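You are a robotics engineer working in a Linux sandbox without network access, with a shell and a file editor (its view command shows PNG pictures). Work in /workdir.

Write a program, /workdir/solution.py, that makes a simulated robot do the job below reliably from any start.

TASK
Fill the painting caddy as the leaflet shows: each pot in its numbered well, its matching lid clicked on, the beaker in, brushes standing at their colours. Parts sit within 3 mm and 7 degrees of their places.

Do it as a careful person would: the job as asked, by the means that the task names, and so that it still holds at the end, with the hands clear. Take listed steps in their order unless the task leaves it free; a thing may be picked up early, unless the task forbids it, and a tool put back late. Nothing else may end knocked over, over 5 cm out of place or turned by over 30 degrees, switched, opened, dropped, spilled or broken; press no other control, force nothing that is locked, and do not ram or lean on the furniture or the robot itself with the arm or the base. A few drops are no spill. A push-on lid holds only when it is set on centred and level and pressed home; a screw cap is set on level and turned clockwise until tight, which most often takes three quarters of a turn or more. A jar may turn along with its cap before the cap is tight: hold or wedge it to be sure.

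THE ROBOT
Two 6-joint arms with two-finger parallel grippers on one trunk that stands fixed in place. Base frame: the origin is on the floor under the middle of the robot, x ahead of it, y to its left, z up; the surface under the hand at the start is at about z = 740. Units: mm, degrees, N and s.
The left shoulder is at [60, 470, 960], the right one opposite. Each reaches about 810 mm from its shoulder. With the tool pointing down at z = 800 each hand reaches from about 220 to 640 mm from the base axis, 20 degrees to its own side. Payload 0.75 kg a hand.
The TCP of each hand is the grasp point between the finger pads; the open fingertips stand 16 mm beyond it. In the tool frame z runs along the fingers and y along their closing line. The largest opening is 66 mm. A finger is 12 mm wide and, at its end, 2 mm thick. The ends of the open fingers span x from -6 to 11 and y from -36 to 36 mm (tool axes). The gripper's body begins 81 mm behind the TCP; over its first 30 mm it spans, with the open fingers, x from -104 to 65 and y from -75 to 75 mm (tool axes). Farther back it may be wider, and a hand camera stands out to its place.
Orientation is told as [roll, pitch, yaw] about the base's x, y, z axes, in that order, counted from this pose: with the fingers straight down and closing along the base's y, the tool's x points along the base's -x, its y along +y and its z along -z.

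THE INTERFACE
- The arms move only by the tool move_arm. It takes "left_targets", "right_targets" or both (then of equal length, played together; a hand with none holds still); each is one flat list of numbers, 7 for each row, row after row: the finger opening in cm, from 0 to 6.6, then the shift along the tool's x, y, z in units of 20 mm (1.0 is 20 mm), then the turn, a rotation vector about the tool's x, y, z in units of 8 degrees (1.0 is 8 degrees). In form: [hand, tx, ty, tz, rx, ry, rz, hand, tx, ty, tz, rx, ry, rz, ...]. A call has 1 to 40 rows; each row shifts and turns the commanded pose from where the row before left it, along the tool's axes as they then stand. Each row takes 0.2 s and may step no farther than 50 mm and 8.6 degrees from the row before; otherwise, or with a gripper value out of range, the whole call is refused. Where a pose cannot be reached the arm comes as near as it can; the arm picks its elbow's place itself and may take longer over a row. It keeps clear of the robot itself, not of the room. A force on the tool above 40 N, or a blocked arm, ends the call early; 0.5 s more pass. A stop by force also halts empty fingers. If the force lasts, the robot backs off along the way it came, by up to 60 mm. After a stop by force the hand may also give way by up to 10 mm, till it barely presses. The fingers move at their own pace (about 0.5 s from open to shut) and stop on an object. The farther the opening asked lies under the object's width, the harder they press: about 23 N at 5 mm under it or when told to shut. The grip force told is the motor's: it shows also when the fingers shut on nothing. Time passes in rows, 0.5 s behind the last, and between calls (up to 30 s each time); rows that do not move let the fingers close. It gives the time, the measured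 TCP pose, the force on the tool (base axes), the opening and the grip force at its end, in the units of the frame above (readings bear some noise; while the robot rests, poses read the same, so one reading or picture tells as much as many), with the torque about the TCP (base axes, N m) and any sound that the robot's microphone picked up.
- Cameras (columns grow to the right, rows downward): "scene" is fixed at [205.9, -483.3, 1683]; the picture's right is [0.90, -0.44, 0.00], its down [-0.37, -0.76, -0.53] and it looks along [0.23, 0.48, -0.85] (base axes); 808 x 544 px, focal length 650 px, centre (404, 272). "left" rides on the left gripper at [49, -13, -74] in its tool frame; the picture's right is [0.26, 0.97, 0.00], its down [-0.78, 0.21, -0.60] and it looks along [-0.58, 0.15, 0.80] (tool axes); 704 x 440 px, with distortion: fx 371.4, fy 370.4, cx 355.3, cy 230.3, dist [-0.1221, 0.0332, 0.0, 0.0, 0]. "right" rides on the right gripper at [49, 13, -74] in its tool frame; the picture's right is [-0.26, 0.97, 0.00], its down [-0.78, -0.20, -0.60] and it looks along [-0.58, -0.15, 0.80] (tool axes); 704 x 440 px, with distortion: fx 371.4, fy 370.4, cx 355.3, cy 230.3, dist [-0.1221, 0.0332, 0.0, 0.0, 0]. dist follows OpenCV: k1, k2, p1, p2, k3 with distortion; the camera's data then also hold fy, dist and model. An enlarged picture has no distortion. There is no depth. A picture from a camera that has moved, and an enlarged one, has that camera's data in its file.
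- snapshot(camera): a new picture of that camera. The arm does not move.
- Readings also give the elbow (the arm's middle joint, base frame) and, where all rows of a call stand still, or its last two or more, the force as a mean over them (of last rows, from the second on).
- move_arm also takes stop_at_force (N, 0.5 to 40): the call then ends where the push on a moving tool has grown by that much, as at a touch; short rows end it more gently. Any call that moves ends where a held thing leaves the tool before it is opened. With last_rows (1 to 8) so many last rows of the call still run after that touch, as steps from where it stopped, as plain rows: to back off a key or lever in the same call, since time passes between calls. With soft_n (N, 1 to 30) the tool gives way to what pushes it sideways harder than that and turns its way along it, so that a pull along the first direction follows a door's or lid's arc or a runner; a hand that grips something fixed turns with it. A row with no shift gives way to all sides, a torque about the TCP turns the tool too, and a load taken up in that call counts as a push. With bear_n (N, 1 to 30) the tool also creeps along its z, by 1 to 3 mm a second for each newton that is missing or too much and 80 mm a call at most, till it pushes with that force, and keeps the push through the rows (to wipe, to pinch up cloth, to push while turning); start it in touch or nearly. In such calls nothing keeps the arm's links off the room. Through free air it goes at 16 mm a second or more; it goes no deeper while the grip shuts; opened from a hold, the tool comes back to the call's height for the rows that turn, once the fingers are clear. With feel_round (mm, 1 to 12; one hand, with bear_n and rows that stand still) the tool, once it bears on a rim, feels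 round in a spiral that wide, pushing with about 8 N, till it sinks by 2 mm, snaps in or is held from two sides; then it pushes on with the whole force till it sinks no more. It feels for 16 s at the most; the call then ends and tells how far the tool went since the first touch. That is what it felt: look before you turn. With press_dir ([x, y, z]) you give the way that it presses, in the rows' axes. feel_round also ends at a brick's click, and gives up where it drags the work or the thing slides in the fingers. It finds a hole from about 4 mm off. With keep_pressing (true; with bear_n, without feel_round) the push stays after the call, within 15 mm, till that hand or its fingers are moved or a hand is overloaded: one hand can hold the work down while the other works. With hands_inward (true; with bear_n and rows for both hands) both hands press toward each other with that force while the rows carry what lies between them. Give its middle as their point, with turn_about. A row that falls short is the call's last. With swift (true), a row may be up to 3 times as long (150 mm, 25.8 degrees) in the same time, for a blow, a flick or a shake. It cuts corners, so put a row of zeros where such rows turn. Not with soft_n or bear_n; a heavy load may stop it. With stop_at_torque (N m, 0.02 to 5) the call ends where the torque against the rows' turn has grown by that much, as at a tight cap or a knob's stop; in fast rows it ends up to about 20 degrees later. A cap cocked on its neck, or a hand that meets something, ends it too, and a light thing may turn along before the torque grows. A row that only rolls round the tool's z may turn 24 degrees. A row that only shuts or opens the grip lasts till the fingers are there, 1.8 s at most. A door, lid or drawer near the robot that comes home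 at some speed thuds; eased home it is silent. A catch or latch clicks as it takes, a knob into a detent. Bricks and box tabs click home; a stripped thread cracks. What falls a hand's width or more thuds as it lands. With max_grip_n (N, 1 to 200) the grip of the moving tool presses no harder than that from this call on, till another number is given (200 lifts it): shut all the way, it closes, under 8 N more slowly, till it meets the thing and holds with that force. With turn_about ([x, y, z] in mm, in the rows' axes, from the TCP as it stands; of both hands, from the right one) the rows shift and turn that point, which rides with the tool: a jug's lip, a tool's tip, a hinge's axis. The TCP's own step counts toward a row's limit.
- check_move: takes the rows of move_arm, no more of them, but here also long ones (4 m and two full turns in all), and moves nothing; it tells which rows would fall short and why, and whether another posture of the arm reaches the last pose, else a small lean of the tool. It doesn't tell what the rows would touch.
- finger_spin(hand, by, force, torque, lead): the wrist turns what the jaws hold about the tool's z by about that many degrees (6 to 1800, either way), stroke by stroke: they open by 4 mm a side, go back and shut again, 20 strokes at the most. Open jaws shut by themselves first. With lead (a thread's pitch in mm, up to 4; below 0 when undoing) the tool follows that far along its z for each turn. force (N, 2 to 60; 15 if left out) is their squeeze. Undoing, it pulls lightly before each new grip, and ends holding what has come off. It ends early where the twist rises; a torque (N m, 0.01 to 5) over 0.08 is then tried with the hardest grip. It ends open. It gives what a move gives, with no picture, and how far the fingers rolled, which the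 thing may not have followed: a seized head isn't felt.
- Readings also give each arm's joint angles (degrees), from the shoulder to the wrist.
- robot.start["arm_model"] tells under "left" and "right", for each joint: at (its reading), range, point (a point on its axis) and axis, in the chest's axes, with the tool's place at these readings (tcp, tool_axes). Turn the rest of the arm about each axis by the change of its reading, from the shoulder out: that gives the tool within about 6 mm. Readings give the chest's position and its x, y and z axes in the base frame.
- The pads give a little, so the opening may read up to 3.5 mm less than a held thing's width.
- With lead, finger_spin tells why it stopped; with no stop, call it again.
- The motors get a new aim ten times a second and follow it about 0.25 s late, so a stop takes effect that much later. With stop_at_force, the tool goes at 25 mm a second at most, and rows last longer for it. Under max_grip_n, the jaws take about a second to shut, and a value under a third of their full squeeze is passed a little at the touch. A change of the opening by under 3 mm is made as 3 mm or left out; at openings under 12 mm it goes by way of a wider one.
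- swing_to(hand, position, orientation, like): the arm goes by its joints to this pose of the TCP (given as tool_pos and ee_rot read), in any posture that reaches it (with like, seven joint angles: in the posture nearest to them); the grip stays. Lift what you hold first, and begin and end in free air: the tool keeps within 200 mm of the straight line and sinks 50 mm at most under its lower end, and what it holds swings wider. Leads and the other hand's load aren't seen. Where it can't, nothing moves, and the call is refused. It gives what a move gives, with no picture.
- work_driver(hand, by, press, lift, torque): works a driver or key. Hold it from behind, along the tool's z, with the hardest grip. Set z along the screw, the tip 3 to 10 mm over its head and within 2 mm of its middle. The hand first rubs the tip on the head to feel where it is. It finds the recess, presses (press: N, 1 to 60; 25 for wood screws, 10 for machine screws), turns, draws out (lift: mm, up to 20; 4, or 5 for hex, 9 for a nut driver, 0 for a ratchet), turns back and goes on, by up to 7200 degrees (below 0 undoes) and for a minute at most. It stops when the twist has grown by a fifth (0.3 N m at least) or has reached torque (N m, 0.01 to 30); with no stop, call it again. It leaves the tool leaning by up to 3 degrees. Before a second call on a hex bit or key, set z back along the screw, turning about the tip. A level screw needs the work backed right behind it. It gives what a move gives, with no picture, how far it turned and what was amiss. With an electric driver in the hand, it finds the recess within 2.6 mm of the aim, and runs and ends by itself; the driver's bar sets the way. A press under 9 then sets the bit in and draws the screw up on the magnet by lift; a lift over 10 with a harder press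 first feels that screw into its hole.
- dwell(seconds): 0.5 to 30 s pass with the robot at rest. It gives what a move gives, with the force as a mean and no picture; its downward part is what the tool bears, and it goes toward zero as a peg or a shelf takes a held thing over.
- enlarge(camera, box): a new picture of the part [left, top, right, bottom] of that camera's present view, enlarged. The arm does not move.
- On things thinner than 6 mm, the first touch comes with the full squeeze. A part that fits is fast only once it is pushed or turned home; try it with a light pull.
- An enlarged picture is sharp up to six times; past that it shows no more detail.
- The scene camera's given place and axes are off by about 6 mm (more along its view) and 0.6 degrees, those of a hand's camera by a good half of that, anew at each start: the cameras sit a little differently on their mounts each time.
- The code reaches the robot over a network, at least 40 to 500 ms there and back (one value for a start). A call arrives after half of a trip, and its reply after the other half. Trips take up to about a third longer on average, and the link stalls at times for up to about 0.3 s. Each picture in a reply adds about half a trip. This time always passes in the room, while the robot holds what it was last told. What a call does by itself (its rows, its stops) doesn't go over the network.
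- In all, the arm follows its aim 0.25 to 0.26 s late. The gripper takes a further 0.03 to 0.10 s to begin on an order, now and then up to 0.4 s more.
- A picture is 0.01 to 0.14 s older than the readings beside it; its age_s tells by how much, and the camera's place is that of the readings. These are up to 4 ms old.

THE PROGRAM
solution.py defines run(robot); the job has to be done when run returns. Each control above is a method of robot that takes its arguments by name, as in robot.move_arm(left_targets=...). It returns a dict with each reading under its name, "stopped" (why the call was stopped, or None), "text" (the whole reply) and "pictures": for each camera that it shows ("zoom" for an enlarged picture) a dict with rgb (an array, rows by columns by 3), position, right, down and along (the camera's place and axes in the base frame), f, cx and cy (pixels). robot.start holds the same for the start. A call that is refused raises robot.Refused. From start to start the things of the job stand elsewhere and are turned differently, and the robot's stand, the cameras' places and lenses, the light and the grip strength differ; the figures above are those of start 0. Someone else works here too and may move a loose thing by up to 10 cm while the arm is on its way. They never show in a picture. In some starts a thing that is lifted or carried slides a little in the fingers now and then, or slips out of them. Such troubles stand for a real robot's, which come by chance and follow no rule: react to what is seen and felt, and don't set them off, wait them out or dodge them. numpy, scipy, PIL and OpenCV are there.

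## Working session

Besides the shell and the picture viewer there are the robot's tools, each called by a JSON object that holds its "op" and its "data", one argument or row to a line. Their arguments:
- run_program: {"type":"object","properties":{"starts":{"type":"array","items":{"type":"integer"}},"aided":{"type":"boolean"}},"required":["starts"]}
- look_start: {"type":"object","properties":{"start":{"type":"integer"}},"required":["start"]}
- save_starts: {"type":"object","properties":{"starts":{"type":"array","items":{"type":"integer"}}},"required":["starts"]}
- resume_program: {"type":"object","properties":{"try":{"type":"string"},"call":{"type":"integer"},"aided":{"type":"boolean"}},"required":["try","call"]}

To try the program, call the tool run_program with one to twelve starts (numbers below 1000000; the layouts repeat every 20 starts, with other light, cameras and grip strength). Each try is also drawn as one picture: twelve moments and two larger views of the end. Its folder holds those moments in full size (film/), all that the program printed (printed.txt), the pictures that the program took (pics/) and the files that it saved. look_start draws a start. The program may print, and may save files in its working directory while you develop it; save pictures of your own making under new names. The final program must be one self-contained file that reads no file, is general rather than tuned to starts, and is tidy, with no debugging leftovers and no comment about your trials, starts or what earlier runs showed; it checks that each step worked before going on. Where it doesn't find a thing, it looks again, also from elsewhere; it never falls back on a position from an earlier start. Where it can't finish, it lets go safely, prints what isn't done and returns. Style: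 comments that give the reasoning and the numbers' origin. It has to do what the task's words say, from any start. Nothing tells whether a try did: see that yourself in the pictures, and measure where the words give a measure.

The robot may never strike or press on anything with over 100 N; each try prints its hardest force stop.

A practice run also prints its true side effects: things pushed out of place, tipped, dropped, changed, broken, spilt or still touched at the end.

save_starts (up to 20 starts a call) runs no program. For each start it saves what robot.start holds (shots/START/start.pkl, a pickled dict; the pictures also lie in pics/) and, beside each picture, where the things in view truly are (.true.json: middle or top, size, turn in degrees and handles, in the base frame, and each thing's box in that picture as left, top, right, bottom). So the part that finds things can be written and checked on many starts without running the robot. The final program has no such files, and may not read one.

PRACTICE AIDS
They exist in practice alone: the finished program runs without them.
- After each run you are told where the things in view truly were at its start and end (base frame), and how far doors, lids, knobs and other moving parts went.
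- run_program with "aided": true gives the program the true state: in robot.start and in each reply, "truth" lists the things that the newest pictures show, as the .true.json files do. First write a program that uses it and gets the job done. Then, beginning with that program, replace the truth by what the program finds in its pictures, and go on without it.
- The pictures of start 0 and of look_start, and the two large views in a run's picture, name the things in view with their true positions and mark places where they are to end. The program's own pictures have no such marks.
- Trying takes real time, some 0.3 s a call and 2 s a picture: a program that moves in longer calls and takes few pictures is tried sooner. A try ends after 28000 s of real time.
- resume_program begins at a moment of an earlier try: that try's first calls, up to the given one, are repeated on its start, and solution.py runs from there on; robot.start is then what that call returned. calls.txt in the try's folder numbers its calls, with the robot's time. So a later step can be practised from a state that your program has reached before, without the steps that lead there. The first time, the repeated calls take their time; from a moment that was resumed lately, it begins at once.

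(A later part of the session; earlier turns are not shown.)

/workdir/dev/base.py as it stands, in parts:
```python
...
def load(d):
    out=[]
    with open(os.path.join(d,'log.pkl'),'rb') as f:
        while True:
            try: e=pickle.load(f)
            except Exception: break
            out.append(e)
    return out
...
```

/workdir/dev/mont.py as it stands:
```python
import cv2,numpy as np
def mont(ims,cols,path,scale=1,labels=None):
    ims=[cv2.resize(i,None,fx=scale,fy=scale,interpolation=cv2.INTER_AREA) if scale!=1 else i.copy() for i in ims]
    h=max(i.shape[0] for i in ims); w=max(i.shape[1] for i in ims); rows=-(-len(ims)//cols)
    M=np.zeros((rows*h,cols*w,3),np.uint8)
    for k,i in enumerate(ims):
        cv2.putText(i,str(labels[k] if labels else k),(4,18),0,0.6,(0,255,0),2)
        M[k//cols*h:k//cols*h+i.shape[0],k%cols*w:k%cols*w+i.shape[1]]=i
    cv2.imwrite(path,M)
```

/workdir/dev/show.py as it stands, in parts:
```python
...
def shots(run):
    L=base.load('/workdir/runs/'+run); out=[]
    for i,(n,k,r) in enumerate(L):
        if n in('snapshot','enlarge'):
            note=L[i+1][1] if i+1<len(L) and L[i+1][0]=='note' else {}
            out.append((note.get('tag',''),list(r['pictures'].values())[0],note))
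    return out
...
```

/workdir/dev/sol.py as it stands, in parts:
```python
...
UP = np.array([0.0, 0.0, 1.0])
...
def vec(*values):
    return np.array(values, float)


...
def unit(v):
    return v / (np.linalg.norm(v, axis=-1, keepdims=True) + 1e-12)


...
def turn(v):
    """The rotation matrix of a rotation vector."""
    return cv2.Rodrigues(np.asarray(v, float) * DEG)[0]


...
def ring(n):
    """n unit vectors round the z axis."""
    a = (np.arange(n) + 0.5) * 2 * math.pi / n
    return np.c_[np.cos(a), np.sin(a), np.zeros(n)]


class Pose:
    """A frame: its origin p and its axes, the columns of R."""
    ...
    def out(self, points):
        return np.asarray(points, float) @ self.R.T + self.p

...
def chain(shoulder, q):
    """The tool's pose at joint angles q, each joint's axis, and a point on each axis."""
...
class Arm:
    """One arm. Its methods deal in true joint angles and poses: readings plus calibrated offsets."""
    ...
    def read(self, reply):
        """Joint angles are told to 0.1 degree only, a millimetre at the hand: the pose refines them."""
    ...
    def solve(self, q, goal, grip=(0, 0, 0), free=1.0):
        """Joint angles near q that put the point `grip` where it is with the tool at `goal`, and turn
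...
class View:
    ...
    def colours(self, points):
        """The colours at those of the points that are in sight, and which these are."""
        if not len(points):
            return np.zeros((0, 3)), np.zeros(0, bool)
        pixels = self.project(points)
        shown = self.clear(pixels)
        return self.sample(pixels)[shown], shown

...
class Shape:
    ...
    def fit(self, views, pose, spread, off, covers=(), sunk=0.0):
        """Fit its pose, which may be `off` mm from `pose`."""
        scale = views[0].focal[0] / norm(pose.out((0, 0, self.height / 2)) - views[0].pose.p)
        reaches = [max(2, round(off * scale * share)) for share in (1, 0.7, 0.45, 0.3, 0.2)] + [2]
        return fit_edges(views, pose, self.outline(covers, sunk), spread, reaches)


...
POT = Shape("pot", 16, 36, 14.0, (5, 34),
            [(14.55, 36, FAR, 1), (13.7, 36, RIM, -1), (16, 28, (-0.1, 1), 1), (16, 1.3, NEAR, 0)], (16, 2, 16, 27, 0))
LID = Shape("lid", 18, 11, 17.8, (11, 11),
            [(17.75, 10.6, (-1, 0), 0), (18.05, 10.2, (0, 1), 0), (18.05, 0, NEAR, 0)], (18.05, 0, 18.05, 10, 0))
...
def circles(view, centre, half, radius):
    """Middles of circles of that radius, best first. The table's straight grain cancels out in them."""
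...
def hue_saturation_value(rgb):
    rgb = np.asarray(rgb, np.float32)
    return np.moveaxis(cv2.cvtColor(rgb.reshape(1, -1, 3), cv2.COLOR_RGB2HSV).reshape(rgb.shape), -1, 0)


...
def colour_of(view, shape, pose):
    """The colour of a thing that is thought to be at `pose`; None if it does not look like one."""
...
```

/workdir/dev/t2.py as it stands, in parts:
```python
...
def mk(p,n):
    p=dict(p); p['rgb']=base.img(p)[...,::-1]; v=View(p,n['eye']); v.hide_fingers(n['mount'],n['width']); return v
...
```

{"op": "run_program", "data": {
  "starts": [2000,2001,2002,2003]
}}

```text
start 2000: the program ran to its end; ended at 1228 s after 665 calls; force stops 0; side effects: none; picture: runs/014_start2000/film.png
truly, at the start (base frame, mm): painting caddy middle [569.0, 119.0, 764.0], turned -90.0 degrees; yellow paint pot middle [617.0, 434.0, 758.0], turned -98.0 degrees; orange paint pot middle [412.0, 464.0, 758.0], turned -72.0 degrees; red paint pot middle [606.0, 523.0, 758.0], turned -56.0 degrees; pink paint pot middle [392.0, 295.0, 758.0], turned -135.0 degrees; purple paint pot middle [503.0, 530.0, 758.0], turned -95.0 degrees; blue paint pot middle [529.0, 384.0, 758.0], turned -33.0 degrees; green paint pot middle [448.0, 395.0, 758.0], turned -84.0 degrees; black paint pot middle [558.0, 326.0, 758.0], turned -92.0 degrees; rinse beaker middle [701.0, 379.0, 775.0], turned -99.0 degrees; teal class brush middle [624.0, -332.0, 756.0], turned -96.0 degrees; white class brush middle [620.0, -376.0, 756.0], turned -96.0 degrees; orange class brush middle [629.0, -287.0, 756.0], turned -96.0 degrees; yellow pot lid middle [525.0, -202.0, 745.0], turned -80.0 degrees; orange pot lid middle [655.0, -87.0, 745.0], turned -73.0 degrees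; red pot lid middle [432.0, -4.0, 745.0], turned -113.0 degrees
truly, at the end (base frame, mm): painting caddy middle [569.0, 119.0, 764.0], turned -90.0 degrees; yellow paint pot middle [610.0, 247.0, 774.0], turned -117.0 degrees; orange paint pot middle [610.0, 191.0, 774.0], turned -53.0 degrees; red paint pot middle [610.0, 134.0, 774.0], turned -92.0 degrees; pink paint pot middle [611.0, 78.0, 774.0], turned -143.0 degrees; purple paint pot middle [543.0, 247.0, 774.0], turned -63.0 degrees; blue paint pot middle [542.0, 191.0, 774.0], turned -8.0 degrees; green paint pot middle [542.0, 135.0, 774.0], turned -43.0 degrees; black paint pot middle [543.0, 78.0, 774.0], turned -145.0 degrees; rinse beaker middle [701.0, 379.0, 775.0], turned -99.0 degrees; teal class brush middle [624.0, -332.0, 756.0], turned -96.0 degrees; white class brush middle [620.0, -376.0, 756.0], turned -96.0 degrees; orange class brush middle [629.0, -287.0, 756.0], turned -96.0 degrees; yellow pot lid middle [610.0, 247.0, 790.0], turned -17.0 degrees; orange pot lid middle [610.0, 191.0, 790.0], turned -19.0 degrees; red pot lid middle [610.0, 134.0, 790.0], turned -92.0 degrees

start 2001: the program ran to its end; ended at 989 s after 756 calls; force stops 0; side effects: caddy lid purple is still touched; picture: runs/014_start2001/film.png
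truly, at the start (base frame, mm): painting caddy middle [587.0, 88.0, 764.0], turned -86.0 degrees; yellow paint pot middle [554.0, 396.0, 758.0], turned -89.0 degrees; orange paint pot middle [365.0, 422.0, 758.0], turned -115.0 degrees; red paint pot middle [458.0, 456.0, 758.0], turned -52.0 degrees; pink paint pot middle [381.0, 273.0, 758.0], turned -144.0 degrees; purple paint pot middle [599.0, 535.0, 758.0], turned -114.0 degrees; blue paint pot middle [588.0, 468.0, 758.0], turned -71.0 degrees; green paint pot middle [460.0, 366.0, 758.0], turned -136.0 degrees; black paint pot middle [508.0, 296.0, 758.0], turned -63.0 degrees; rinse beaker middle [618.0, 315.0, 775.0], turned -103.0 degrees; teal class brush middle [655.0, -314.0, 756.0], turned -120.0 degrees; white class brush middle [633.0, -352.0, 756.0], turned -120.0 degrees; orange class brush middle [678.0, -275.0, 756.0], turned -120.0 degrees; yellow pot lid middle [527.0, -227.0, 745.0], turned -91.0 degrees; orange pot lid middle [666.0, -120.0, 745.0], turned -81.0 degrees; red pot lid middle [443.0, -59.0, 745.0], turned -115.0 degrees
truly, at the end (base frame, mm): painting caddy middle [589.0, 102.0, 764.0], turned -100.0 degrees; yellow paint pot middle [653.0, 220.0, 774.0], turned -104.0 degrees; orange paint pot middle [644.0, 165.0, 774.0], turned -133.0 degrees; red paint pot middle [633.0, 110.0, 774.0], turned -81.0 degrees; pink paint pot middle [624.0, 55.0, 774.0], turned -165.0 degrees; purple paint pot middle [586.0, 233.0, 774.0], turned -54.0 degrees; blue paint pot middle [576.0, 177.0, 774.0], turned -115.0 degrees; green paint pot middle [567.0, 122.0, 774.0], turned -125.0 degrees; black paint pot middle [557.0, 67.0, 774.0], turned -82.0 degrees; rinse beaker middle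 [618.0, 315.0, 775.0], turned -103.0 degrees; teal class brush middle [655.0, -314.0, 756.0], turned -120.0 degrees; white class brush middle [633.0, -352.0, 756.0], turned -120.0 degrees; orange class brush middle [678.0, -275.0, 756.0], turned -120.0 degrees; yellow pot lid middle [653.0, 220.0, 790.0], turned -33.0 degrees; orange pot lid middle [644.0, 165.0, 790.0], turned -30.0 degrees; red pot lid middle [633.0, 110.0, 790.0], turned -93.0 degrees

start 2002: the program ran to its end; ended at 1032 s after 623 calls; force stops 0; side effects: caddy brush orange is still touched; picture: runs/014_start2002/film.png
truly, at the start (base frame, mm): painting caddy middle [563.0, 107.0, 764.0], turned -107.0 degrees; yellow paint pot middle [565.0, 381.0, 758.0], turned -93.0 degrees; orange paint pot middle [371.0, 372.0, 758.0], turned -109.0 degrees; red paint pot middle [641.0, 438.0, 758.0], turned -64.0 degrees; pink paint pot middle [372.0, 303.0, 758.0], turned -161.0 degrees; purple paint pot middle [500.0, 570.0, 758.0], turned -91.0 degrees; blue paint pot middle [484.0, 448.0, 758.0], turned -48.0 degrees; green paint pot middle [464.0, 387.0, 758.0], turned -90.0 degrees; black paint pot middle [524.0, 325.0, 758.0], turned -87.0 degrees; rinse beaker middle [735.0, 268.0, 775.0], turned -92.0 degrees; teal class brush middle [489.0, -322.0, 756.0], turned -101.0 degrees; white class brush middle [481.0, -365.0, 756.0], turned -101.0 degrees; orange class brush middle [498.0, -277.0, 756.0], turned -101.0 degrees; yellow pot lid middle [526.0, -185.0, 745.0], turned -71.0 degrees; orange pot lid middle [679.0, -106.0, 745.0], turned -79.0 degrees; red pot lid middle [403.0, 18.0, 745.0], turned -89.0 degrees
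truly, at the end (base frame, mm): painting caddy middle [563.0, 108.0, 764.0], turned -107.0 degrees; yellow paint pot middle [641.0, 217.0, 774.0], turned -106.0 degrees; orange paint pot middle [624.0, 164.0, 774.0], turned -107.0 degrees; red paint pot middle [608.0, 110.0, 774.0], turned -94.0 degrees; pink paint pot middle [591.0, 57.0, 774.0], turned 176.0 degrees; purple paint pot middle [576.0, 238.0, 774.0], turned -39.0 degrees; blue paint pot middle [559.0, 184.0, 774.0], turned -29.0 degrees; green paint pot middle [543.0, 130.0, 774.0], turned -83.0 degrees; black paint pot middle [526.0, 77.0, 774.0], turned -64.0 degrees; rinse beaker middle [500.0, 5.0, 791.0], turned -122.0 degrees; teal class brush middle [587.0, 10.0, 836.0], turned -40.0 degrees; white class brush middle [579.0, -18.0, 836.0], turned -64.0 degrees; orange class brush middle [462.0, -506.0, 765.0], turned -95.0 degrees; yellow pot lid middle [641.0, 217.0, 790.0], turned -23.0 degrees; orange pot lid middle [624.0, 164.0, 790.0], turned -20.0 degrees; red pot lid middle [608.0, 110.0, 790.0], turned -69.0 degrees

start 2003: the program ran to its end; ended at 642 s after 446 calls; force stops 0; side effects: none; picture: runs/014_start2003/film.png
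truly, at the start (base frame, mm): painting caddy middle [615.0, 108.0, 764.0], turned -85.0 degrees; yellow paint pot middle [407.0, 297.0, 758.0], turned -109.0 degrees; orange paint pot middle [400.0, 462.0, 758.0], turned -108.0 degrees; red paint pot middle [630.0, 518.0, 758.0], turned -79.0 degrees; pink paint pot middle [340.0, 280.0, 758.0], turned -156.0 degrees; purple paint pot middle [487.0, 511.0, 758.0], turned -103.0 degrees; blue paint pot middle [570.0, 439.0, 758.0], turned -41.0 degrees; green paint pot middle [431.0, 367.0, 758.0], turned -127.0 degrees; black paint pot middle [566.0, 359.0, 758.0], turned -80.0 degrees; rinse beaker middle [649.0, 346.0, 775.0], turned -94.0 degrees; teal class brush middle [508.0, -324.0, 756.0], turned -67.0 degrees; white class brush middle [525.0, -365.0, 756.0], turned -67.0 degrees; orange class brush middle [491.0, -283.0, 756.0], turned -67.0 degrees; yellow pot lid middle [517.0, -203.0, 745.0], turned -96.0 degrees; orange pot lid middle [663.0, -106.0, 745.0], turned -98.0 degrees; red pot lid middle [420.0, -87.0, 745.0], turned -100.0 degrees
truly, at the end (base frame, mm): painting caddy middle [563.0, 144.0, 764.0], turned -84.0 degrees; yellow paint pot middle [591.0, 276.0, 774.0], turned -12.0 degrees; orange paint pot middle [597.0, 220.0, 774.0], turned -147.0 degrees; red paint pot middle [603.0, 164.0, 774.0], turned -128.0 degrees; pink paint pot middle [340.0, 280.0, 758.0], turned -156.0 degrees; purple paint pot middle [487.0, 511.0, 758.0], turned -103.0 degrees; blue paint pot middle [570.0, 439.0, 758.0], turned -41.0 degrees; green paint pot middle [431.0, 367.0, 758.0], turned -127.0 degrees; black paint pot middle [566.0, 359.0, 758.0], turned -80.0 degrees; rinse beaker middle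 [649.0, 346.0, 775.0], turned -94.0 degrees; teal class brush middle [508.0, -324.0, 756.0], turned -67.0 degrees; white class brush middle [525.0, -365.0, 756.0], turned -67.0 degrees; orange class brush middle [491.0, -283.0, 756.0], turned -67.0 degrees; orange pot lid middle [663.0, -106.0, 745.0], turned -98.0 degrees; red pot lid middle [420.0, -87.0, 745.0], turned -100.0 degrees; pink pot lid middle [605.0, -183.0, 745.0], turned -97.0 degrees
```

```bash
cd /workdir; for s in 2000 2001 2002 2003; do echo "--- $s"; grep -E "TROUBLE|STOP [^N]|FAILED|DONE|missing|\] tow|Trouble:|Error" runs/014_start$s/log.txt | cut -c1-170 | head -24; done
```

```text
--- 2000
[47] missing []
[366] TROUBLE the pink lid is no longer before the fingers
[485] TROUBLE the blue lid does not stay where it is seen
[530] TROUBLE the blue lid does not stay where it is seen
[575] TROUBLE the blue lid does not stay where it is seen
[620] TROUBLE the blue lid does not stay where it is seen
[665] TROUBLE the blue lid does not stay where it is seen
[665] FAILED Traceback (most recent call last):
sol.Trouble: the blue lid does not stay where it is seen
--- 2001
[47] missing []
[47] tow 13.56103312703533 6 [-10.4   10.24   0.     0.     0.    -3.94]
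[51] tow 36.476995222210235 18 [ -6.28  14.51   0.02   0.     0.   -11.77]
[83] tow 20.015760065960876 8 [  2.54  23.72  -0.04   0.     0.   -11.32]
[95] tow 12.86844973200175 6 [ -0.57  19.78  -0.06   0.     0.   -14.8 ]
[226] TROUBLE the pink pot is no longer before the fingers
[379] TROUBLE the black pot does not go in
[621] TROUBLE the purple lid does not go in
[654] TROUBLE the purple lid does not go in
[687] TROUBLE the purple lid does not go in
[723] TROUBLE the purple lid does not go in
[756] TROUBLE the purple lid does not go in
[756] FAILED Traceback (most recent call last):
sol.Trouble: the purple lid does not go in
--- 2002
[50] missing []
[607] TROUBLE the orange brush is not in the fingers as it should be
[611] TROUBLE the orange brush is not in the fingers as it should be
[615] TROUBLE the orange brush is not in the fingers as it should be
[619] TROUBLE the orange brush is not in the fingers as it should be
[623] TROUBLE the orange brush is not in the fingers as it should be
[623] FAILED Traceback (most recent call last):
sol.Trouble: the orange brush is not in the fingers as it should be
--- 2003
[50] missing []
[50] tow 32.35016299411461 11 [-24.07  -3.59   0.     0.     0.    -7.59]
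[172] TROUBLE the pink pot is not to be seen
[249] TROUBLE the pink pot does not stay where it is seen
[312] TROUBLE the pink pot does not stay where it is seen
[373] TROUBLE the pink pot does not stay where it is seen
[446] TROUBLE the pink pot does not stay where it is seen
[446] FAILED Traceback (most recent call last):
sol.Trouble: the pink pot does not stay where it is seen
```

```bash
cd /workdir; grep -A14 -m1 "===== blue lid" runs/014_start2000/log.txt | cut -c1-150; echo; grep -A12 -m1 "===== pink pot" runs/014_start2003/log.txt | cut -c1-150; grep "pink pot" runs/014_start2003/log.txt | head -8 | cut -c1-150; echo;  grep -A42 -m1 "===== purple lid" runs/014_start2001/log.txt | cut -c1-150
```

```text
[444] ===== blue lid
[449]   seen blue lid [ 387.38 -186.54  739.66] 69 71 319 
[455]   seen blue lid [ 387.32 -186.68  739.72] 69 71 319 
[461]   seen blue lid [ 387.29 -186.5   739.99] 69 71 321 
[467]   seen blue lid [ 387.46 -186.5   739.88] 69 71 319 
[473]   seen blue lid [ 386.88 -186.95  739.92] 69 70 320 
[479]   seen blue lid [ 387.34 -186.31  739.9 ] 69 71 319 
[485]   seen blue lid [ 387.18 -186.6   739.8 ] 69 70 318 
[485] TROUBLE the blue lid does not stay where it is seen
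[488] ===== blue lid
[494]   seen blue lid [ 386.88 -186.39  739.77] 69 71 319 
[500]   seen blue lid [ 387.57 -186.61  739.91] 69 71 321 
[506]   seen blue lid [ 387.42 -186.7   739.88] 69 71 319 
[512]   seen blue lid [ 387.37 -186.51  740.  ] 69 71 321 
[518]   seen blue lid [ 387.27 -186.65  739.87] 69 70 319 

[122] ===== pink pot
[126]   seen pink pot [337.91 280.29 740.1 ] 88 102 298 
[136]   seen blue pot [568.21 439.01 739.86] 76 88 327 [-0.27 -0.28  0.  ]
[140]   seen pink lid [340.58 280.8  739.45] 47 54 346 [-262.24  465.37   -0.22]
[143]   seen pink lid [ 603.24 -185.04  740.12] 58 60 454 [ 262.66 -465.83    0.67]
[143]   seen red lid [418.65 -88.49 739.76] 66 69 359 [ 0.27 -0.58 -0.07]
[143]   seen blue lid [ 351.78 -173.    739.54] 45 48 347 [ 0.05 -0.47 -0.13]
[145]   seen purple lid [ 703.8  -200.01  739.71] 72 73 401 [-0.34 -0.27 -0.05]
[145]   seen orange lid [ 660.03 -108.01  739.76] 72 73 386 [-0.38 -0.23 -0.03]
[145]   seen green lid [ 605.17 -127.98  739.58] 70 71 359 [-0.23 -0.23 -0.11]
[145]   seen pink lid [ 602.32 -184.7   739.86] 64 70 353 [-0.92  0.34 -0.26]
[145]   seen black lid [485.57 -88.33 740.11] 58 68 343 [-0.22 -0.18 -0.08]
[151]   seen teal brush [ 431.88 -357.38  753.56] 111 112 359 [-0.2  -0.4  -1.19]
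[41]   seen pink pot [337.4  280.46 739.94] 75 85 318 
[122] ===== pink pot
[126]   seen pink pot [337.91 280.29 740.1 ] 88 102 298 
[172] TROUBLE the pink pot is not to be seen
[175] ===== pink pot
[177]   check pink pot 16 76 [ 0.31 -0.01 -0.01  0.31  0.18  0.  ] None
[179]   check pink pot 11 76 [ 0.31 -1.09  1.27  0.75 -0.38 -0.  ] None
[181]   check pink pot 10 75 [ 0.2  -0.03  0.05 -0.48  0.32  0.  ] None

[577] ===== purple lid
[577] relay purple lid right [400.   0. 740.]
[580]   seen purple lid [ 649.93 -196.82  740.4 ] 69 71 147 [-0.31 -0.21  0.47]
[582]   close 69 71 [ 0.07  0.15  0.13  0.   -0.01  0.  ]
[588]   shut [0.21 1.07 0.48] 34.9
[591]   hold 53 53 0 0 [ 1.07  1.28  0.76 -0.09 -0.33  0.  ] 34.9
[593]   pushed 1.5 [1.36 0.74 0.24] [-3.  -6.6  6.2] 34.9 False
[599]   seen purple lid [401.85   3.42 738.96] 65 69 145 [-0.51  1.35 -1.04]
[599] fetch purple lid [-53.77  52.4   65.73   0.    49.87   0.  ] [-25.64  50.35  60.36   3.9   57.8  -17.81]
[601]   close 65 70 [ 0.15 -0.07 -0.34  0.07  0.06  0.  ]
[604]   shut [-0.41 -0.3  -0.33] 35.2
[607]   hold 53 55 0 0 [ 0.99 -0.04 -0.1  -0.25  0.05 -0.  ] 35.2
[607]   caddy_in 18 18 [-0.68 -0.32 -0.17  0.01 -0.02  0.05]
[609] caddy 154 191 [-1.78  0.19 -0.76  0.79  0.83  0.28]
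[611]   hold 53 54 0 0 [ 0.06 -0.05 -0.08 -0.01 -0.02 -0.  ] 35.2
[611]   caddy_in 13 13 [ 0.21 -0.6   0.05  0.02 -0.01 -0.05]
[613] caddy 124 131 [ 0.21 -0.28  0.1   0.12 -0.06 -0.01]
[615]   hold 54 55 0 0 [ 0.08 -0.01 -0.12 -0.07 -0.26  0.  ] 35.1
[615]   caddy_in 16 16 [-0.29 -0.51 -0.12 -0.04  0.03 -0.  ]
[617] caddy 126 137 [-0.11 -0.21 -0.12  0.14  0.05  0.07]
[619]   hold 54 55 0 0 [-0.03 -0.    0.03  0.01  0.11  0.  ] 35.1
[619]   caddy_in 15 15 [-0.04 -0.02 -0.01 -0.   -0.    0.01]
[621] caddy 125 141 [-0.18  0.3  -0.23  0.05 -0.06 -0.01]
[621] TROUBLE the purple lid does not go in
[625]   hold 53 54 0 0 [-0.16  0.03  0.25 -0.07  0.03 -0.  ] 35.1
[627]   pushed 1.5 [ 0.05 -1.31 -0.69] [ 3.3 -2.4  6.3] 35.1 False
[630] ===== purple lid
[632]   seen purple lid [480.55 158.32 739.36] 70 70 148 [ 0.18 -0.06 -0.64]
[632] fetch purple lid [-36.54  42.77  85.31   0.    39.92  -0.  ] [-25.68  50.19  60.68   3.91  57.64 -17.83]
[634]   close 66 70 [-0.22  0.04 -0.01  0.02  0.01  0.  ]
[637]   shut [-0.31 -0.42 -0.36] 35.1
[640]   hold 51 54 0 0 [ 0.01  0.17 -0.09 -0.03  0.29  0.  ] 35.1
[640]   caddy_in 12 12 [-0.09 -0.15 -0.03 -0.    0.   -0.  ]
[642] caddy 125 133 [ 0.2  -0.32 -0.07  0.16 -0.06  0.01]
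[644]   hold 51 54 0 0 [-0.01  0.01  0.02  0.09 -0.02 -0.  ] 35.1
[644]   caddy_in 22 22 [-0.28 -0.03 -0.46  0.02 -0.03  0.  ]
[646] caddy 126 134 [ 0.18  0.2   0.1   0.11 -0.03  0.07]
[648]   hold 51 54 0 0 [ 0.04 -0.02 -0.06  0.05  0.02  0.  ] 35.1
[648]   caddy_in 18 18 [-0.34 -0.15 -0.1   0.01 -0.02 -0.03]
[650] caddy 128 136 [-0.1  -0.12  0.05  0.11  0.01  0.04]
[652]   hold 50 54 0 0 [-0.04  0.01  0.05 -0.16 -0.01 -0.  ] 35.1
[652]   caddy_in 20 20 [-0.32 -0.2  -0.19 -0.   -0.01 -0.01]
[654] caddy 129 144 [-0.18  0.15 -0.16  0.04  0.01  0.01]
```

```bash
cd /workdir/dev; cat > sh2.py <<'E'
import sys,base,cv2,re,show
from mont import mont
S=[]; cache={}
for a in sys.argv[3:]:
    run,ns=a.split(':'); 
    if run not in cache: cache[run]=show.shots(run)
    for n in ns.split(','): S+=[(run[-4:]+' '+s[0],s[1]) for s in cache[run] if s[0].split(' ')[0]==n]
mont([cv2.resize(base.img(s[1]),(704,440),interpolation=cv2.INTER_AREA) for s in S],int(sys.argv[1]),'/workdir/tmp/m.png',float(sys.argv[2]),[s[0] for s in S])
E
python3 sh2.py 2 1 014_start2000:447,449 014_start2003:124,126 014_start2001:607,609
```

```text
(no output)
```

View /workdir/tmp/m.png

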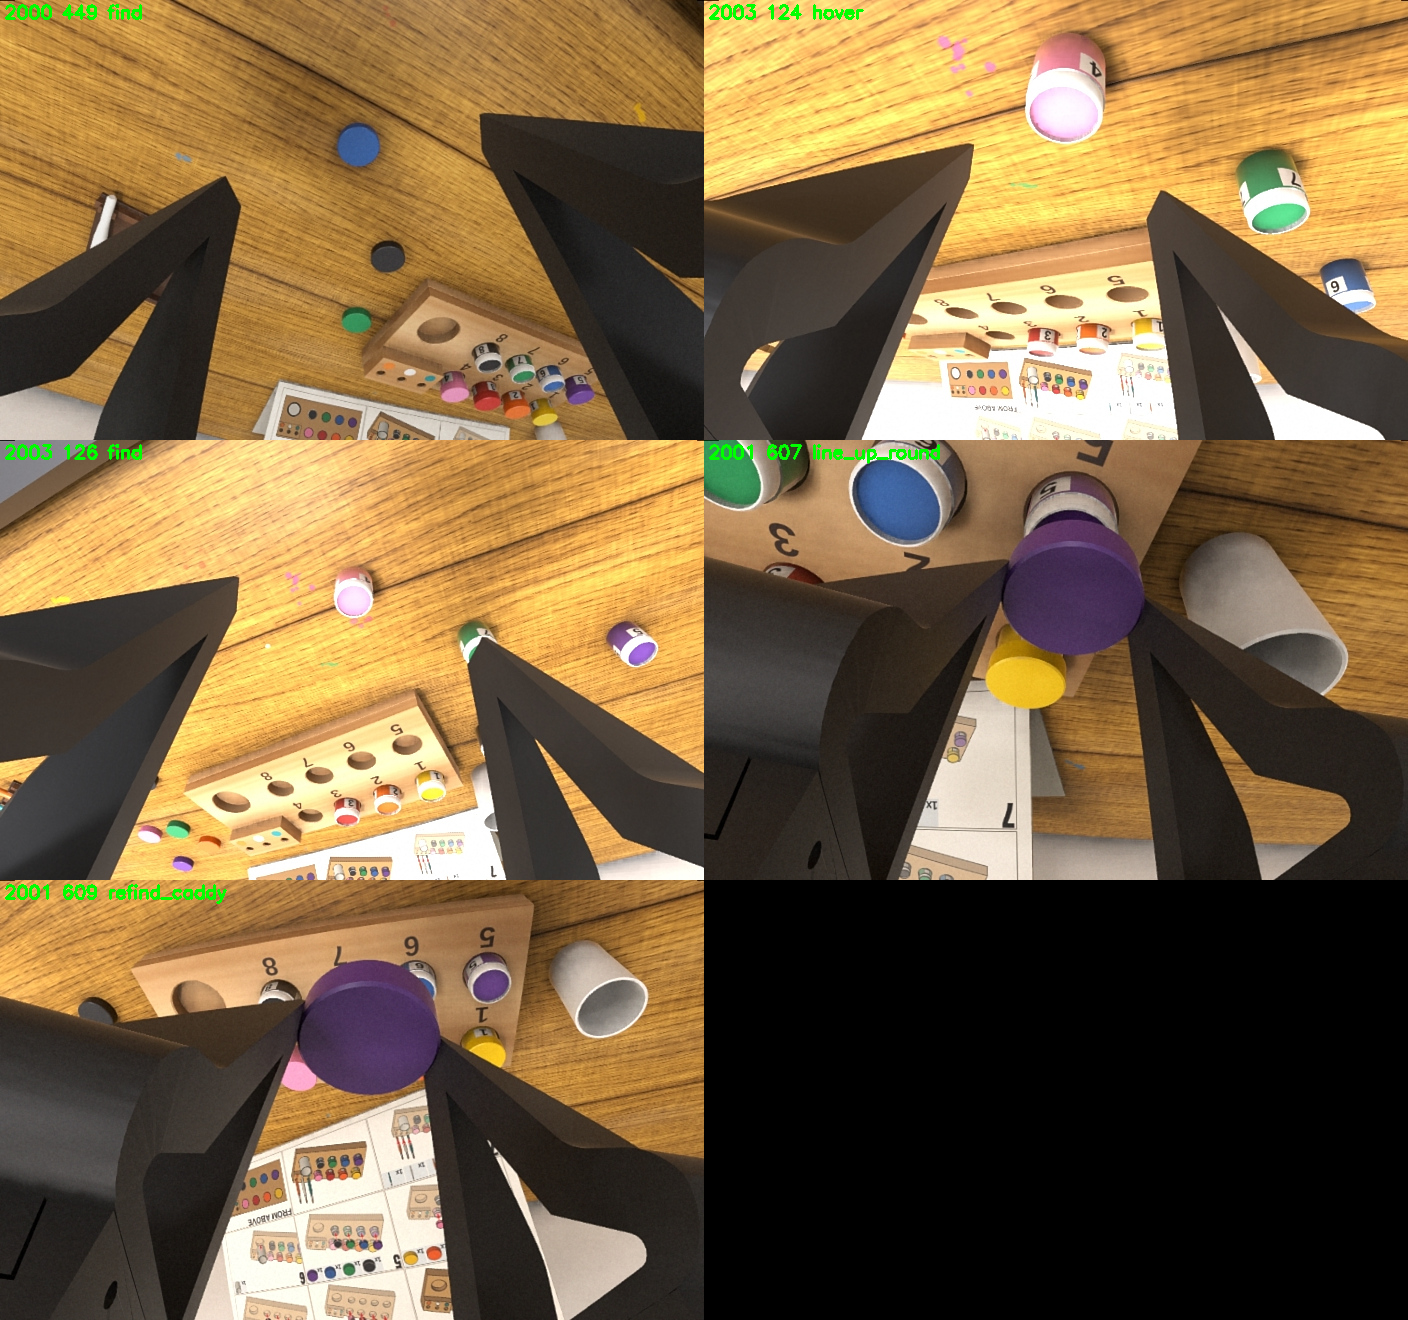

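```bash
cd /workdir/dev; cat > t11.py <<'E'
from t2 import *
import sys
def get(run,n):
    for t,p,nn in show.shots(run):
        if t.split(' ')[0]==str(n): return mk(p,nn),nn
def probe(run,n,shape,c):
    v,nn=get(run,n); c=vec(*c,740)
    print(run,n,'elev',unit(v.pose.p-c-shape.height*UP)[2].round(2))
    for top in circles(v,c+shape.height*UP,60,shape.mouth)[:3]:
        f=shape.fit([v],Pose(top-shape.height*UP),(4,4,1,.2,.2,.01),2.5)
        col=v.colours(f.pose.out(ring(24)*shape.patch[0]+shape.patch[1]*UP))[0]
        print(' ',top,f.agree,f.visible,f.pose.p,colour_of(v,shape,f.pose),np.median(col,0),hue_saturation_value(np.median(col,0)))
if __name__=='__main__':
    probe('014_start2000',446,LID,(387,-186)); probe('014_start2003',124,POT,(338,280)); probe('014_start2003',128,POT,(338,280))
    print([t for t,p,n in show.shots('014_start2003') if 122<int(t.split()[0])<142])
E
python3 t11.py; python3 sh2.py 2 1 014_start2000:446 014_start2003:128,140 014_start2002:607
```

```text
014_start2000 446 elev 0.34
  [ 384. -183.  751.] 73 74 [ 385.82 -185.08  739.69] blue [ 99.01 142.88 211.94] [216.69   0.53 211.94]
  [ 373.5 -165.   751. ] 31 74 [ 374.22 -166.5   740.78] None [56.84 68.04 98.28] [223.78   0.42  98.28]
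014_start2003 124 elev 0.77
  [332. 283. 776.] 34 101 [332.51 283.63 739.69] None [254.49 243.32 254.36] [300.7    0.04 254.49]
014_start2003 128 elev 0.77
  [332. 283. 776.] 32 101 [332.52 283.72 739.9 ] None [254.41 245.32 254.51] [299.38   0.04 254.51]Traceback (most recent call last):
  File "/workdir/dev/t11.py", line 15, in <module>
    print([t for t,p,n in show.shots('014_start2003') if 122<int(t.split()[0])<142])
                                                                 ~~~~~~~~~^^^
IndexError: list index out of range
```

View /workdir/tmp/m.png

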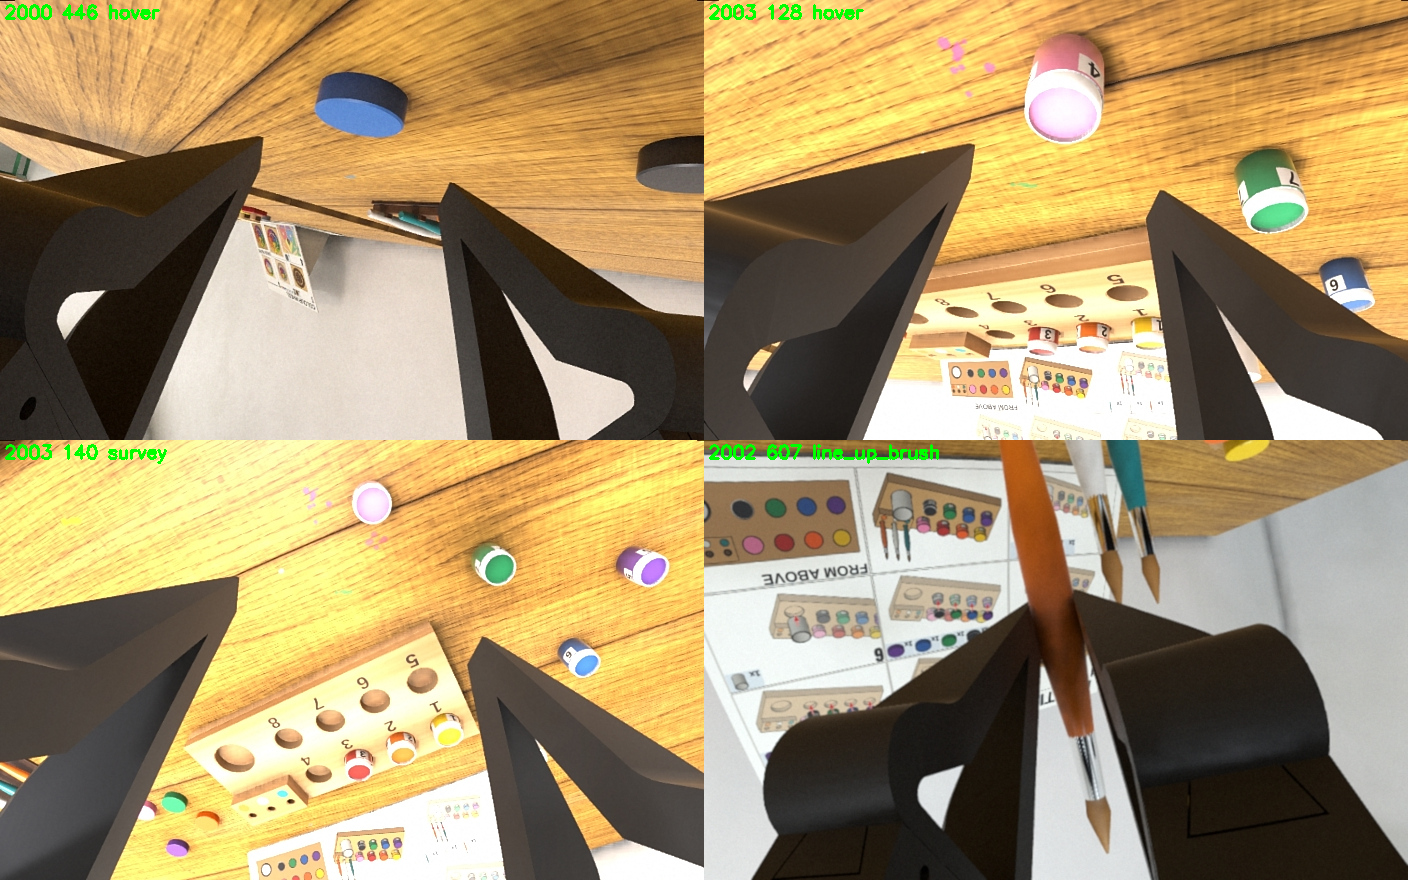

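```bash
cd /workdir; grep -A22 -m1 "===== orange brush" runs/014_start2002/log.txt | cut -c1-150; echo; grep -h "  pot " runs/014_start200*/log.txt | cut -c1-60 | paste - - ; grep -A34 -m1 "===== black pot" runs/014_start2001/log.txt | cut -c1-150
```

```text
[568] ===== orange brush
[573]   seen orange brush [ 418.45 -263.    757.95] 103 112 294 
[575]   seen orange brush [ 416.78 -261.78  756.16] 106 112 227 [-1.67  1.22 -1.79]
[577]   hover 64 75 [ 0.44  0.51  0.41 -0.04 -0.18  0.01]
[577] fetch orange brush True [17.21 63.1  47.51 13.89 96.11 26.7 ] [39.72 42.59 86.21 -0.   -8.8   0.  ]
[579]   close 66 78 [ 0.16 -0.04  0.13 -0.01 -0.03  0.07]
[585]   shut [-1.02 -0.39 -1.37] 11.4
[588]   hold 44 50 0 0 [ 0.97  0.49  0.77 -0.12  0.23  0.  ] 11.6
[591]   caddy_in 95 105 [ 0.57  0.46 -0.   -0.01 -0.01  0.06]
[593]   caddy_in 49 58 [-0.16  0.03 -0.06 -0.01  0.06  0.03]
[593]   brush [55, 73, 85, 70] 168 [-4.57  4.17  6.31  0.39 -0.13 -0.  ]
[602]   ready [-0.06  0.3  -1.79]
[603]   pushed 1 [ 3.48  1.92 11.66] [-3.  -2.8 14.4] 11.6 False
[607]   hold 16 47 -3 -16 [-0.17 -0.13  1.07  1.08 -0.22  0.  ] 11.6
[607] TROUBLE the orange brush is not in the fingers as it should be
[611]   hold 15 44 -3 -16 [ 0.25  0.26  0.17 -0.04 -0.72 -0.  ] 11.6
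[611] TROUBLE the orange brush is not in the fingers as it should be
[615]   hold 18 41 -3 -16 [ 1.34  0.69 11.29 -0.64  6.27 -0.09] 11.6
[615] TROUBLE the orange brush is not in the fingers as it should be
[619]   hold 16 45 -3 -16 [-0.43  0.23  0.19 -0.02 -0.09  0.  ] 11.6
[619] TROUBLE the orange brush is not in the fingers as it should be
[623]   hold 16 44 -3 -16 [-1.24  0.32  0.23 -0.03 -0.33  0.  ] 11.6
[623] TROUBLE the orange brush is not in the fingers as it should be

[274]   pot 51 55 [-0.39  0.33 -0.03]	[324]   pot 43 51 [-0.47 -0.15  0.03]
[344]   pot 53 56 [-0.45  0.19 -0.01]	[400]   pot 59 63 [0.43 0.14 0.02]
[437]   pot 52 57 [-0.41  0.12 -0.02]	[454]   pot 51 56 [ 0.09  0.13 -0.05]
[495]   pot 53 55 [ 0.11 -0.28  0.04]	[522]   pot 48 52 [ 0.66 -0.29  0.02]
[560]   pot 37 41 [-0.02 -0.48 -0.05]	[243]   pot 47 55 [ 0.2  -0.09  0.04]
[289]   pot 51 56 [-0.56  0.2   0.03]	[307]   pot 55 56 [-0.08 -0.01  0.03]
[351]   pot 59 64 [ 0.43 -0.2   0.1 ]	[388]   pot 45 55 [-0.06  0.16 -0.01]
[405]   pot 49 57 [ 0.35 -0.47 -0.  ]	[446]   pot 46 54 [ 0.04 -0.11  0.01]
[482]   pot 45 53 [ 0.11 -0.36  0.03]	
[325] ===== black pot
[327]   seen black pot [418.81 319.53 740.32] 88 101 155 [ 0.17 -0.33  0.32]
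[327] fetch black pot [-22.75  21.47 124.08   0.    18.44  -0.  ] [-39.13  65.82  32.36   0.    65.82   0.  ]
[329]   close 88 101 [ 0.26  0.15 -0.26 -0.   -0.03 -0.  ]
[334]   shut [0.19 0.87 0.86] 30.4
[337]   hold 75 83 0 0 [-0.31  0.32 -0.25  0.04  0.03  0.  ] 30.4
[337]   caddy_in 104 116 [ 0.47 -1.25 -1.3   0.    0.01 -0.23]
[342]   ready [-0.17  0.09  0.96]
[343]   pushed 1 [ 3.46 -3.22  7.39] [-3.4  1.1  8.6] 30.4 False
[346]   hold 72 83 0 0 [-0.01  0.02 -0.01  0.02  0.01  0.  ] 30.4
[346]   caddy_in 105 113 [-0.05 -0.98 -1.23 -0.02 -0.04 -0.08]
[351]   ready [-0.26  0.36 -0.14]
[352]   pushed 1 [0.09 0.35 4.34] [-13.9   9.7   2.9] 30.4 False
[355]   hold 72 83 0 0 [ 0.   -0.   -0.01 -0.01  0.01 -0.  ] 30.4
[355]   caddy_in 108 123 [ 0.3  -1.33 -1.04  0.01 -0.01 -0.2 ]
[364]   ready [-2.41  0.46 -4.1 ]
[365]   pushed 1 [ 3.9  -1.77  7.13] [ 3.5 -1.3  5.3] 30.4 False
[368]   hold 71 83 0 0 [ 0.04 -0.   -0.03  0.02 -0.01  0.  ] 30.4
[368]   caddy_in 114 126 [ 0.03 -1.17 -1.27  0.01 -0.02 -0.1 ]
[377]   ready [ 0.52 -0.28 -0.18]
[378]   pushed 1 [ 1.95 -2.28  7.36] [-14.4  12.1   1.8] 30.4 False
[379] TROUBLE the black pot does not go in
[383]   hold 76 82 0 0 [ 0.13 -0.12 -0.14 -0.17 -0.19  0.  ] 30.4
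[385]   pushed 1.5 [ 0.71 -1.95  0.17] [-0.5 -0.3  2.3] 30.4 False
[388] ===== black pot
[390]   seen black pot [481.68  96.23 739.43] 91 101 153 [ 0.3  -0.51 -0.57]
[390] fetch black pot [-41.55  45.33  76.75   0.    41.92  -0.  ] [-39.13  65.82  32.36   0.    65.82   0.  ]
[392]   close 89 100 [ 0.2   0.17 -0.13  0.04 -0.    0.  ]
[396]   shut [-0.35  0.58 -0.38] 30.4
[399]   hold 77 81 0 0 [ 1.19 -0.64  0.32  0.19 -0.6   0.  ] 30.4
[399]   caddy_in 101 118 [ 1.07 -1.62 -0.47 -0.11 -0.07 -0.19]
[403]   ready [ 0.38 -0.13  0.66]
[404]   pushed 1 [ 2.14 -4.08  7.83] [ 8.1 -7.1 -0.4] 30.4 False
[407]   hold 69 81 0 0 [ 0.03  0.01 -0.03  0.03 -0.03  0.  ] 30.4
[407]   caddy_in 102 115 [ 0.5  -1.46 -1.27 -0.1  -0.03 -0.22]
```

```bash
cd /workdir; sed -n '/^\[47\] tow/,/===== orange pot/p' runs/014_start2001/log.txt | cut -c1-140 | head -32; sed -n '/^\[50\] tow/,/fetch yellow/p' runs/014_start2003/log.txt | cut -c1-140;  grep -B6 -A6 "no longer" runs/014_start2000/log.txt | cut -c1-140
```

```text
[47] tow 13.56103312703533 6 [-10.4   10.24   0.     0.     0.    -3.94]
[49]   caddy_in 29 162 [ 0.8   1.09 -0.23 -0.    0.14  0.34]
[51] caddy 512 513 [30.7   3.51  0.37  0.01 -0.04  0.82]
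[51] tow 36.476995222210235 18 [ -6.28  14.51   0.02   0.     0.   -11.77]
[51] relay black pot left [420. 320. 740.]
[54]   seen black pot [517.36 290.29 740.02] 85 99 150 [-0.27  0.41  0.6 ]
[56]   close 93 100 [-0.13 -0.12 -0.3   0.02  0.   -0.  ]
[59]   shut [-1.08 -0.12 -0.58] 30.4
[62]   hold 73 87 0 0 [ 0.32 -0.07 -0.29 -0.08  0.1  -0.  ] 30.4
[64]   pushed 1.5 [-1.29 -0.27  0.11] [-1.8  0.3  5.5] 30.4 False
[70]   caddy_in 159 172 [-0.65 -0.17 -0.08 -0.06 -0.01 -0.  ]
[77]   shut [-0.06  0.05 -1.16] 20.2
[83] caddy 506 510 [ 4.54 -6.07 -0.02  0.04 -0.09  0.5 ]
[83] tow 20.015760065960876 8 [  2.54  23.72  -0.04   0.     0.   -11.32]
[85]   caddy_in 150 159 [-0.07  0.17 -0.17 -0.01 -0.01 -0.01]
[89]   shut [ 0.3  -0.48  1.15] 20.2
[95] caddy 513 515 [  7.28 -12.18  -0.16  -0.03  -0.     0.66]
[95] tow 12.86844973200175 6 [ -0.57  19.78  -0.06   0.     0.   -14.8 ]
[97]   caddy_in 154 158 [-0.39  0.13  0.15 -0.05  0.05  0.02]
[103]   shut [ 0.02  0.46 -0.57] 20.2
[109] caddy 508 513 [ 3.02 -5.81  0.13  0.02 -0.03  0.7 ]
[112]   seen yellow pot [564.79 389.92 740.12] 93 101 154 [-0.98  0.41  0.39]
[112] fetch yellow pot [-9.01 36.23 95.29  0.   30.48 -0.  ] [-23.15  65.09  34.18   0.    62.73  -0.  ]
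[114]   close 98 101 [ 0.34 -0.07 -0.26 -0.04  0.    0.  ]
[117]   shut [ 0.29 -0.24  0.22] 30.4
[120]   hold 64 82 -3 -16 [-0.19  0.01 -0.52 -0.13  0.09 -0.  ] 30.4
[120]   caddy_in 88 88 [ 0.74 -0.57 -0.48 -0.03 -0.1  -0.11]
[127]   ready [-0.01 -0.03 -0.52]
[128]   pushed 1 [ 3.68 -1.21  6.65] [-2.8  2.3  4.7] 30.4 False
[131]   hold 64 82 -3 -16 [-0.02  0.   -0.04  0.01  0.07 -0.  ] 30.4
[131]   caddy_in 99 105 [ 0.26 -0.89 -1.03 -0.1  -0.07 -0.08]
[140]   ready [-2.24  0.57 -3.51]
[50] tow 32.35016299411461 11 [-24.07  -3.59   0.     0.     0.    -7.59]
[52]   caddy_in 43 219 [ 0.2   0.05  0.91  0.06 -0.08  0.01]
[54] caddy 424 429 [-51.89  36.06   0.18   0.05   0.02   1.32]
[57]   seen yellow pot [405.15 297.12 739.78] 88 101 151 [-0.39  0.03 -0.35]
[57] fetch yellow pot [-26.61  22.35 121.51   0.    24.14   0.  ] [-24.22  55.3   52.73  12.51  73.21 -97.76]
[361]   check red lid 66 71 [-0.08 -0.39  0.06  0.32  0.15 -0.  ] red
[361] DUMP red_lid
[361] ===== pink lid
[361] relay pink lid right [400.   0. 740.]
[364]   seen pink lid [ 600.79 -210.25  738.94] 69 70 142 [-0.43  1.51 -0.75]
[366]   close 21 70 [-0.26  0.09 -1.12 -0.    0.06 -0.  ]
[366] TROUBLE the pink lid is no longer before the fingers
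[369] ===== pink lid
[369] relay pink lid right [400.   0. 740.]
[373]   seen purple lid [ 678.58 -202.23  739.78] 71 73 359 [-0.8  -0.15 -0.01]
[373]   seen white brush [ 536.35 -371.44  754.23] 107 112 324 [ 0.92 -0.92 -1.48]
[373]   seen teal brush [ 537.09 -326.18  756.97] 94 99 306 [ 0.83  0.43 -0.29]
[373]   seen black lid [481.61 -99.7  739.89] 67 71 325 [-0.64 -0.14 -0.19]
```

```bash
cd /workdir/dev; cat > t12.py <<'E'
from t2 import *
import sys
run=sys.argv[1]; a,b=int(sys.argv[2]),int(sys.argv[3])
L=[e for e in base.load('../runs/'+run) if e[0]!='note']
class R: start=L[0][2]
for n in range(a,b+1):
    name,kw,r=L[n]
    if name!='move_arm': print(n,name); continue
    side='left' if 'left_targets' in kw else 'right'
    A=Arm(R,side); A.read(L[n-1][2]); q0=A.q_read; A.read(r)
    rows=np.array(kw[side+'_targets']).reshape(-1,7); P=chain(A.shoulder,q0)[0]; P0=P
    for row in rows: P=Pose(P.out(row[1:4]*20),P.R@turn(row[4:]*8))
    dq=A.solve(q0,P)-q0
    print(n,len(rows),'cmd dq',dq,'got',A.q_read-q0,'| cmd',P.p-P0.p,'got',chain(A.shoulder,A.q_read)[0].p-P0.p,'q',A.q_read[1:3].round(1))
if len(sys.argv)>4: print(r['text'])
E
python3 t12.py 014_start2001 338 365 1
```

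```text
Traceback (most recent call last):
  File "/workdir/dev/t12.py", line 10, in <module>
    A=Arm(R,side); A.read(L[n-1][2]); q0=A.q_read; A.read(r)
                   ~~~~~~^^^^^^^^^^^
  File "/workdir/dev/sol.py", line 172, in read
    told = np.array(reply[self.side + "_joint angles"], float)[[0, 1, 3, 4, 5, 6]]
                    ~~~~~^^^^^^^^^^^^^^^^^^^^^^^^^^^^^
KeyError: 'left_joint angles'
```

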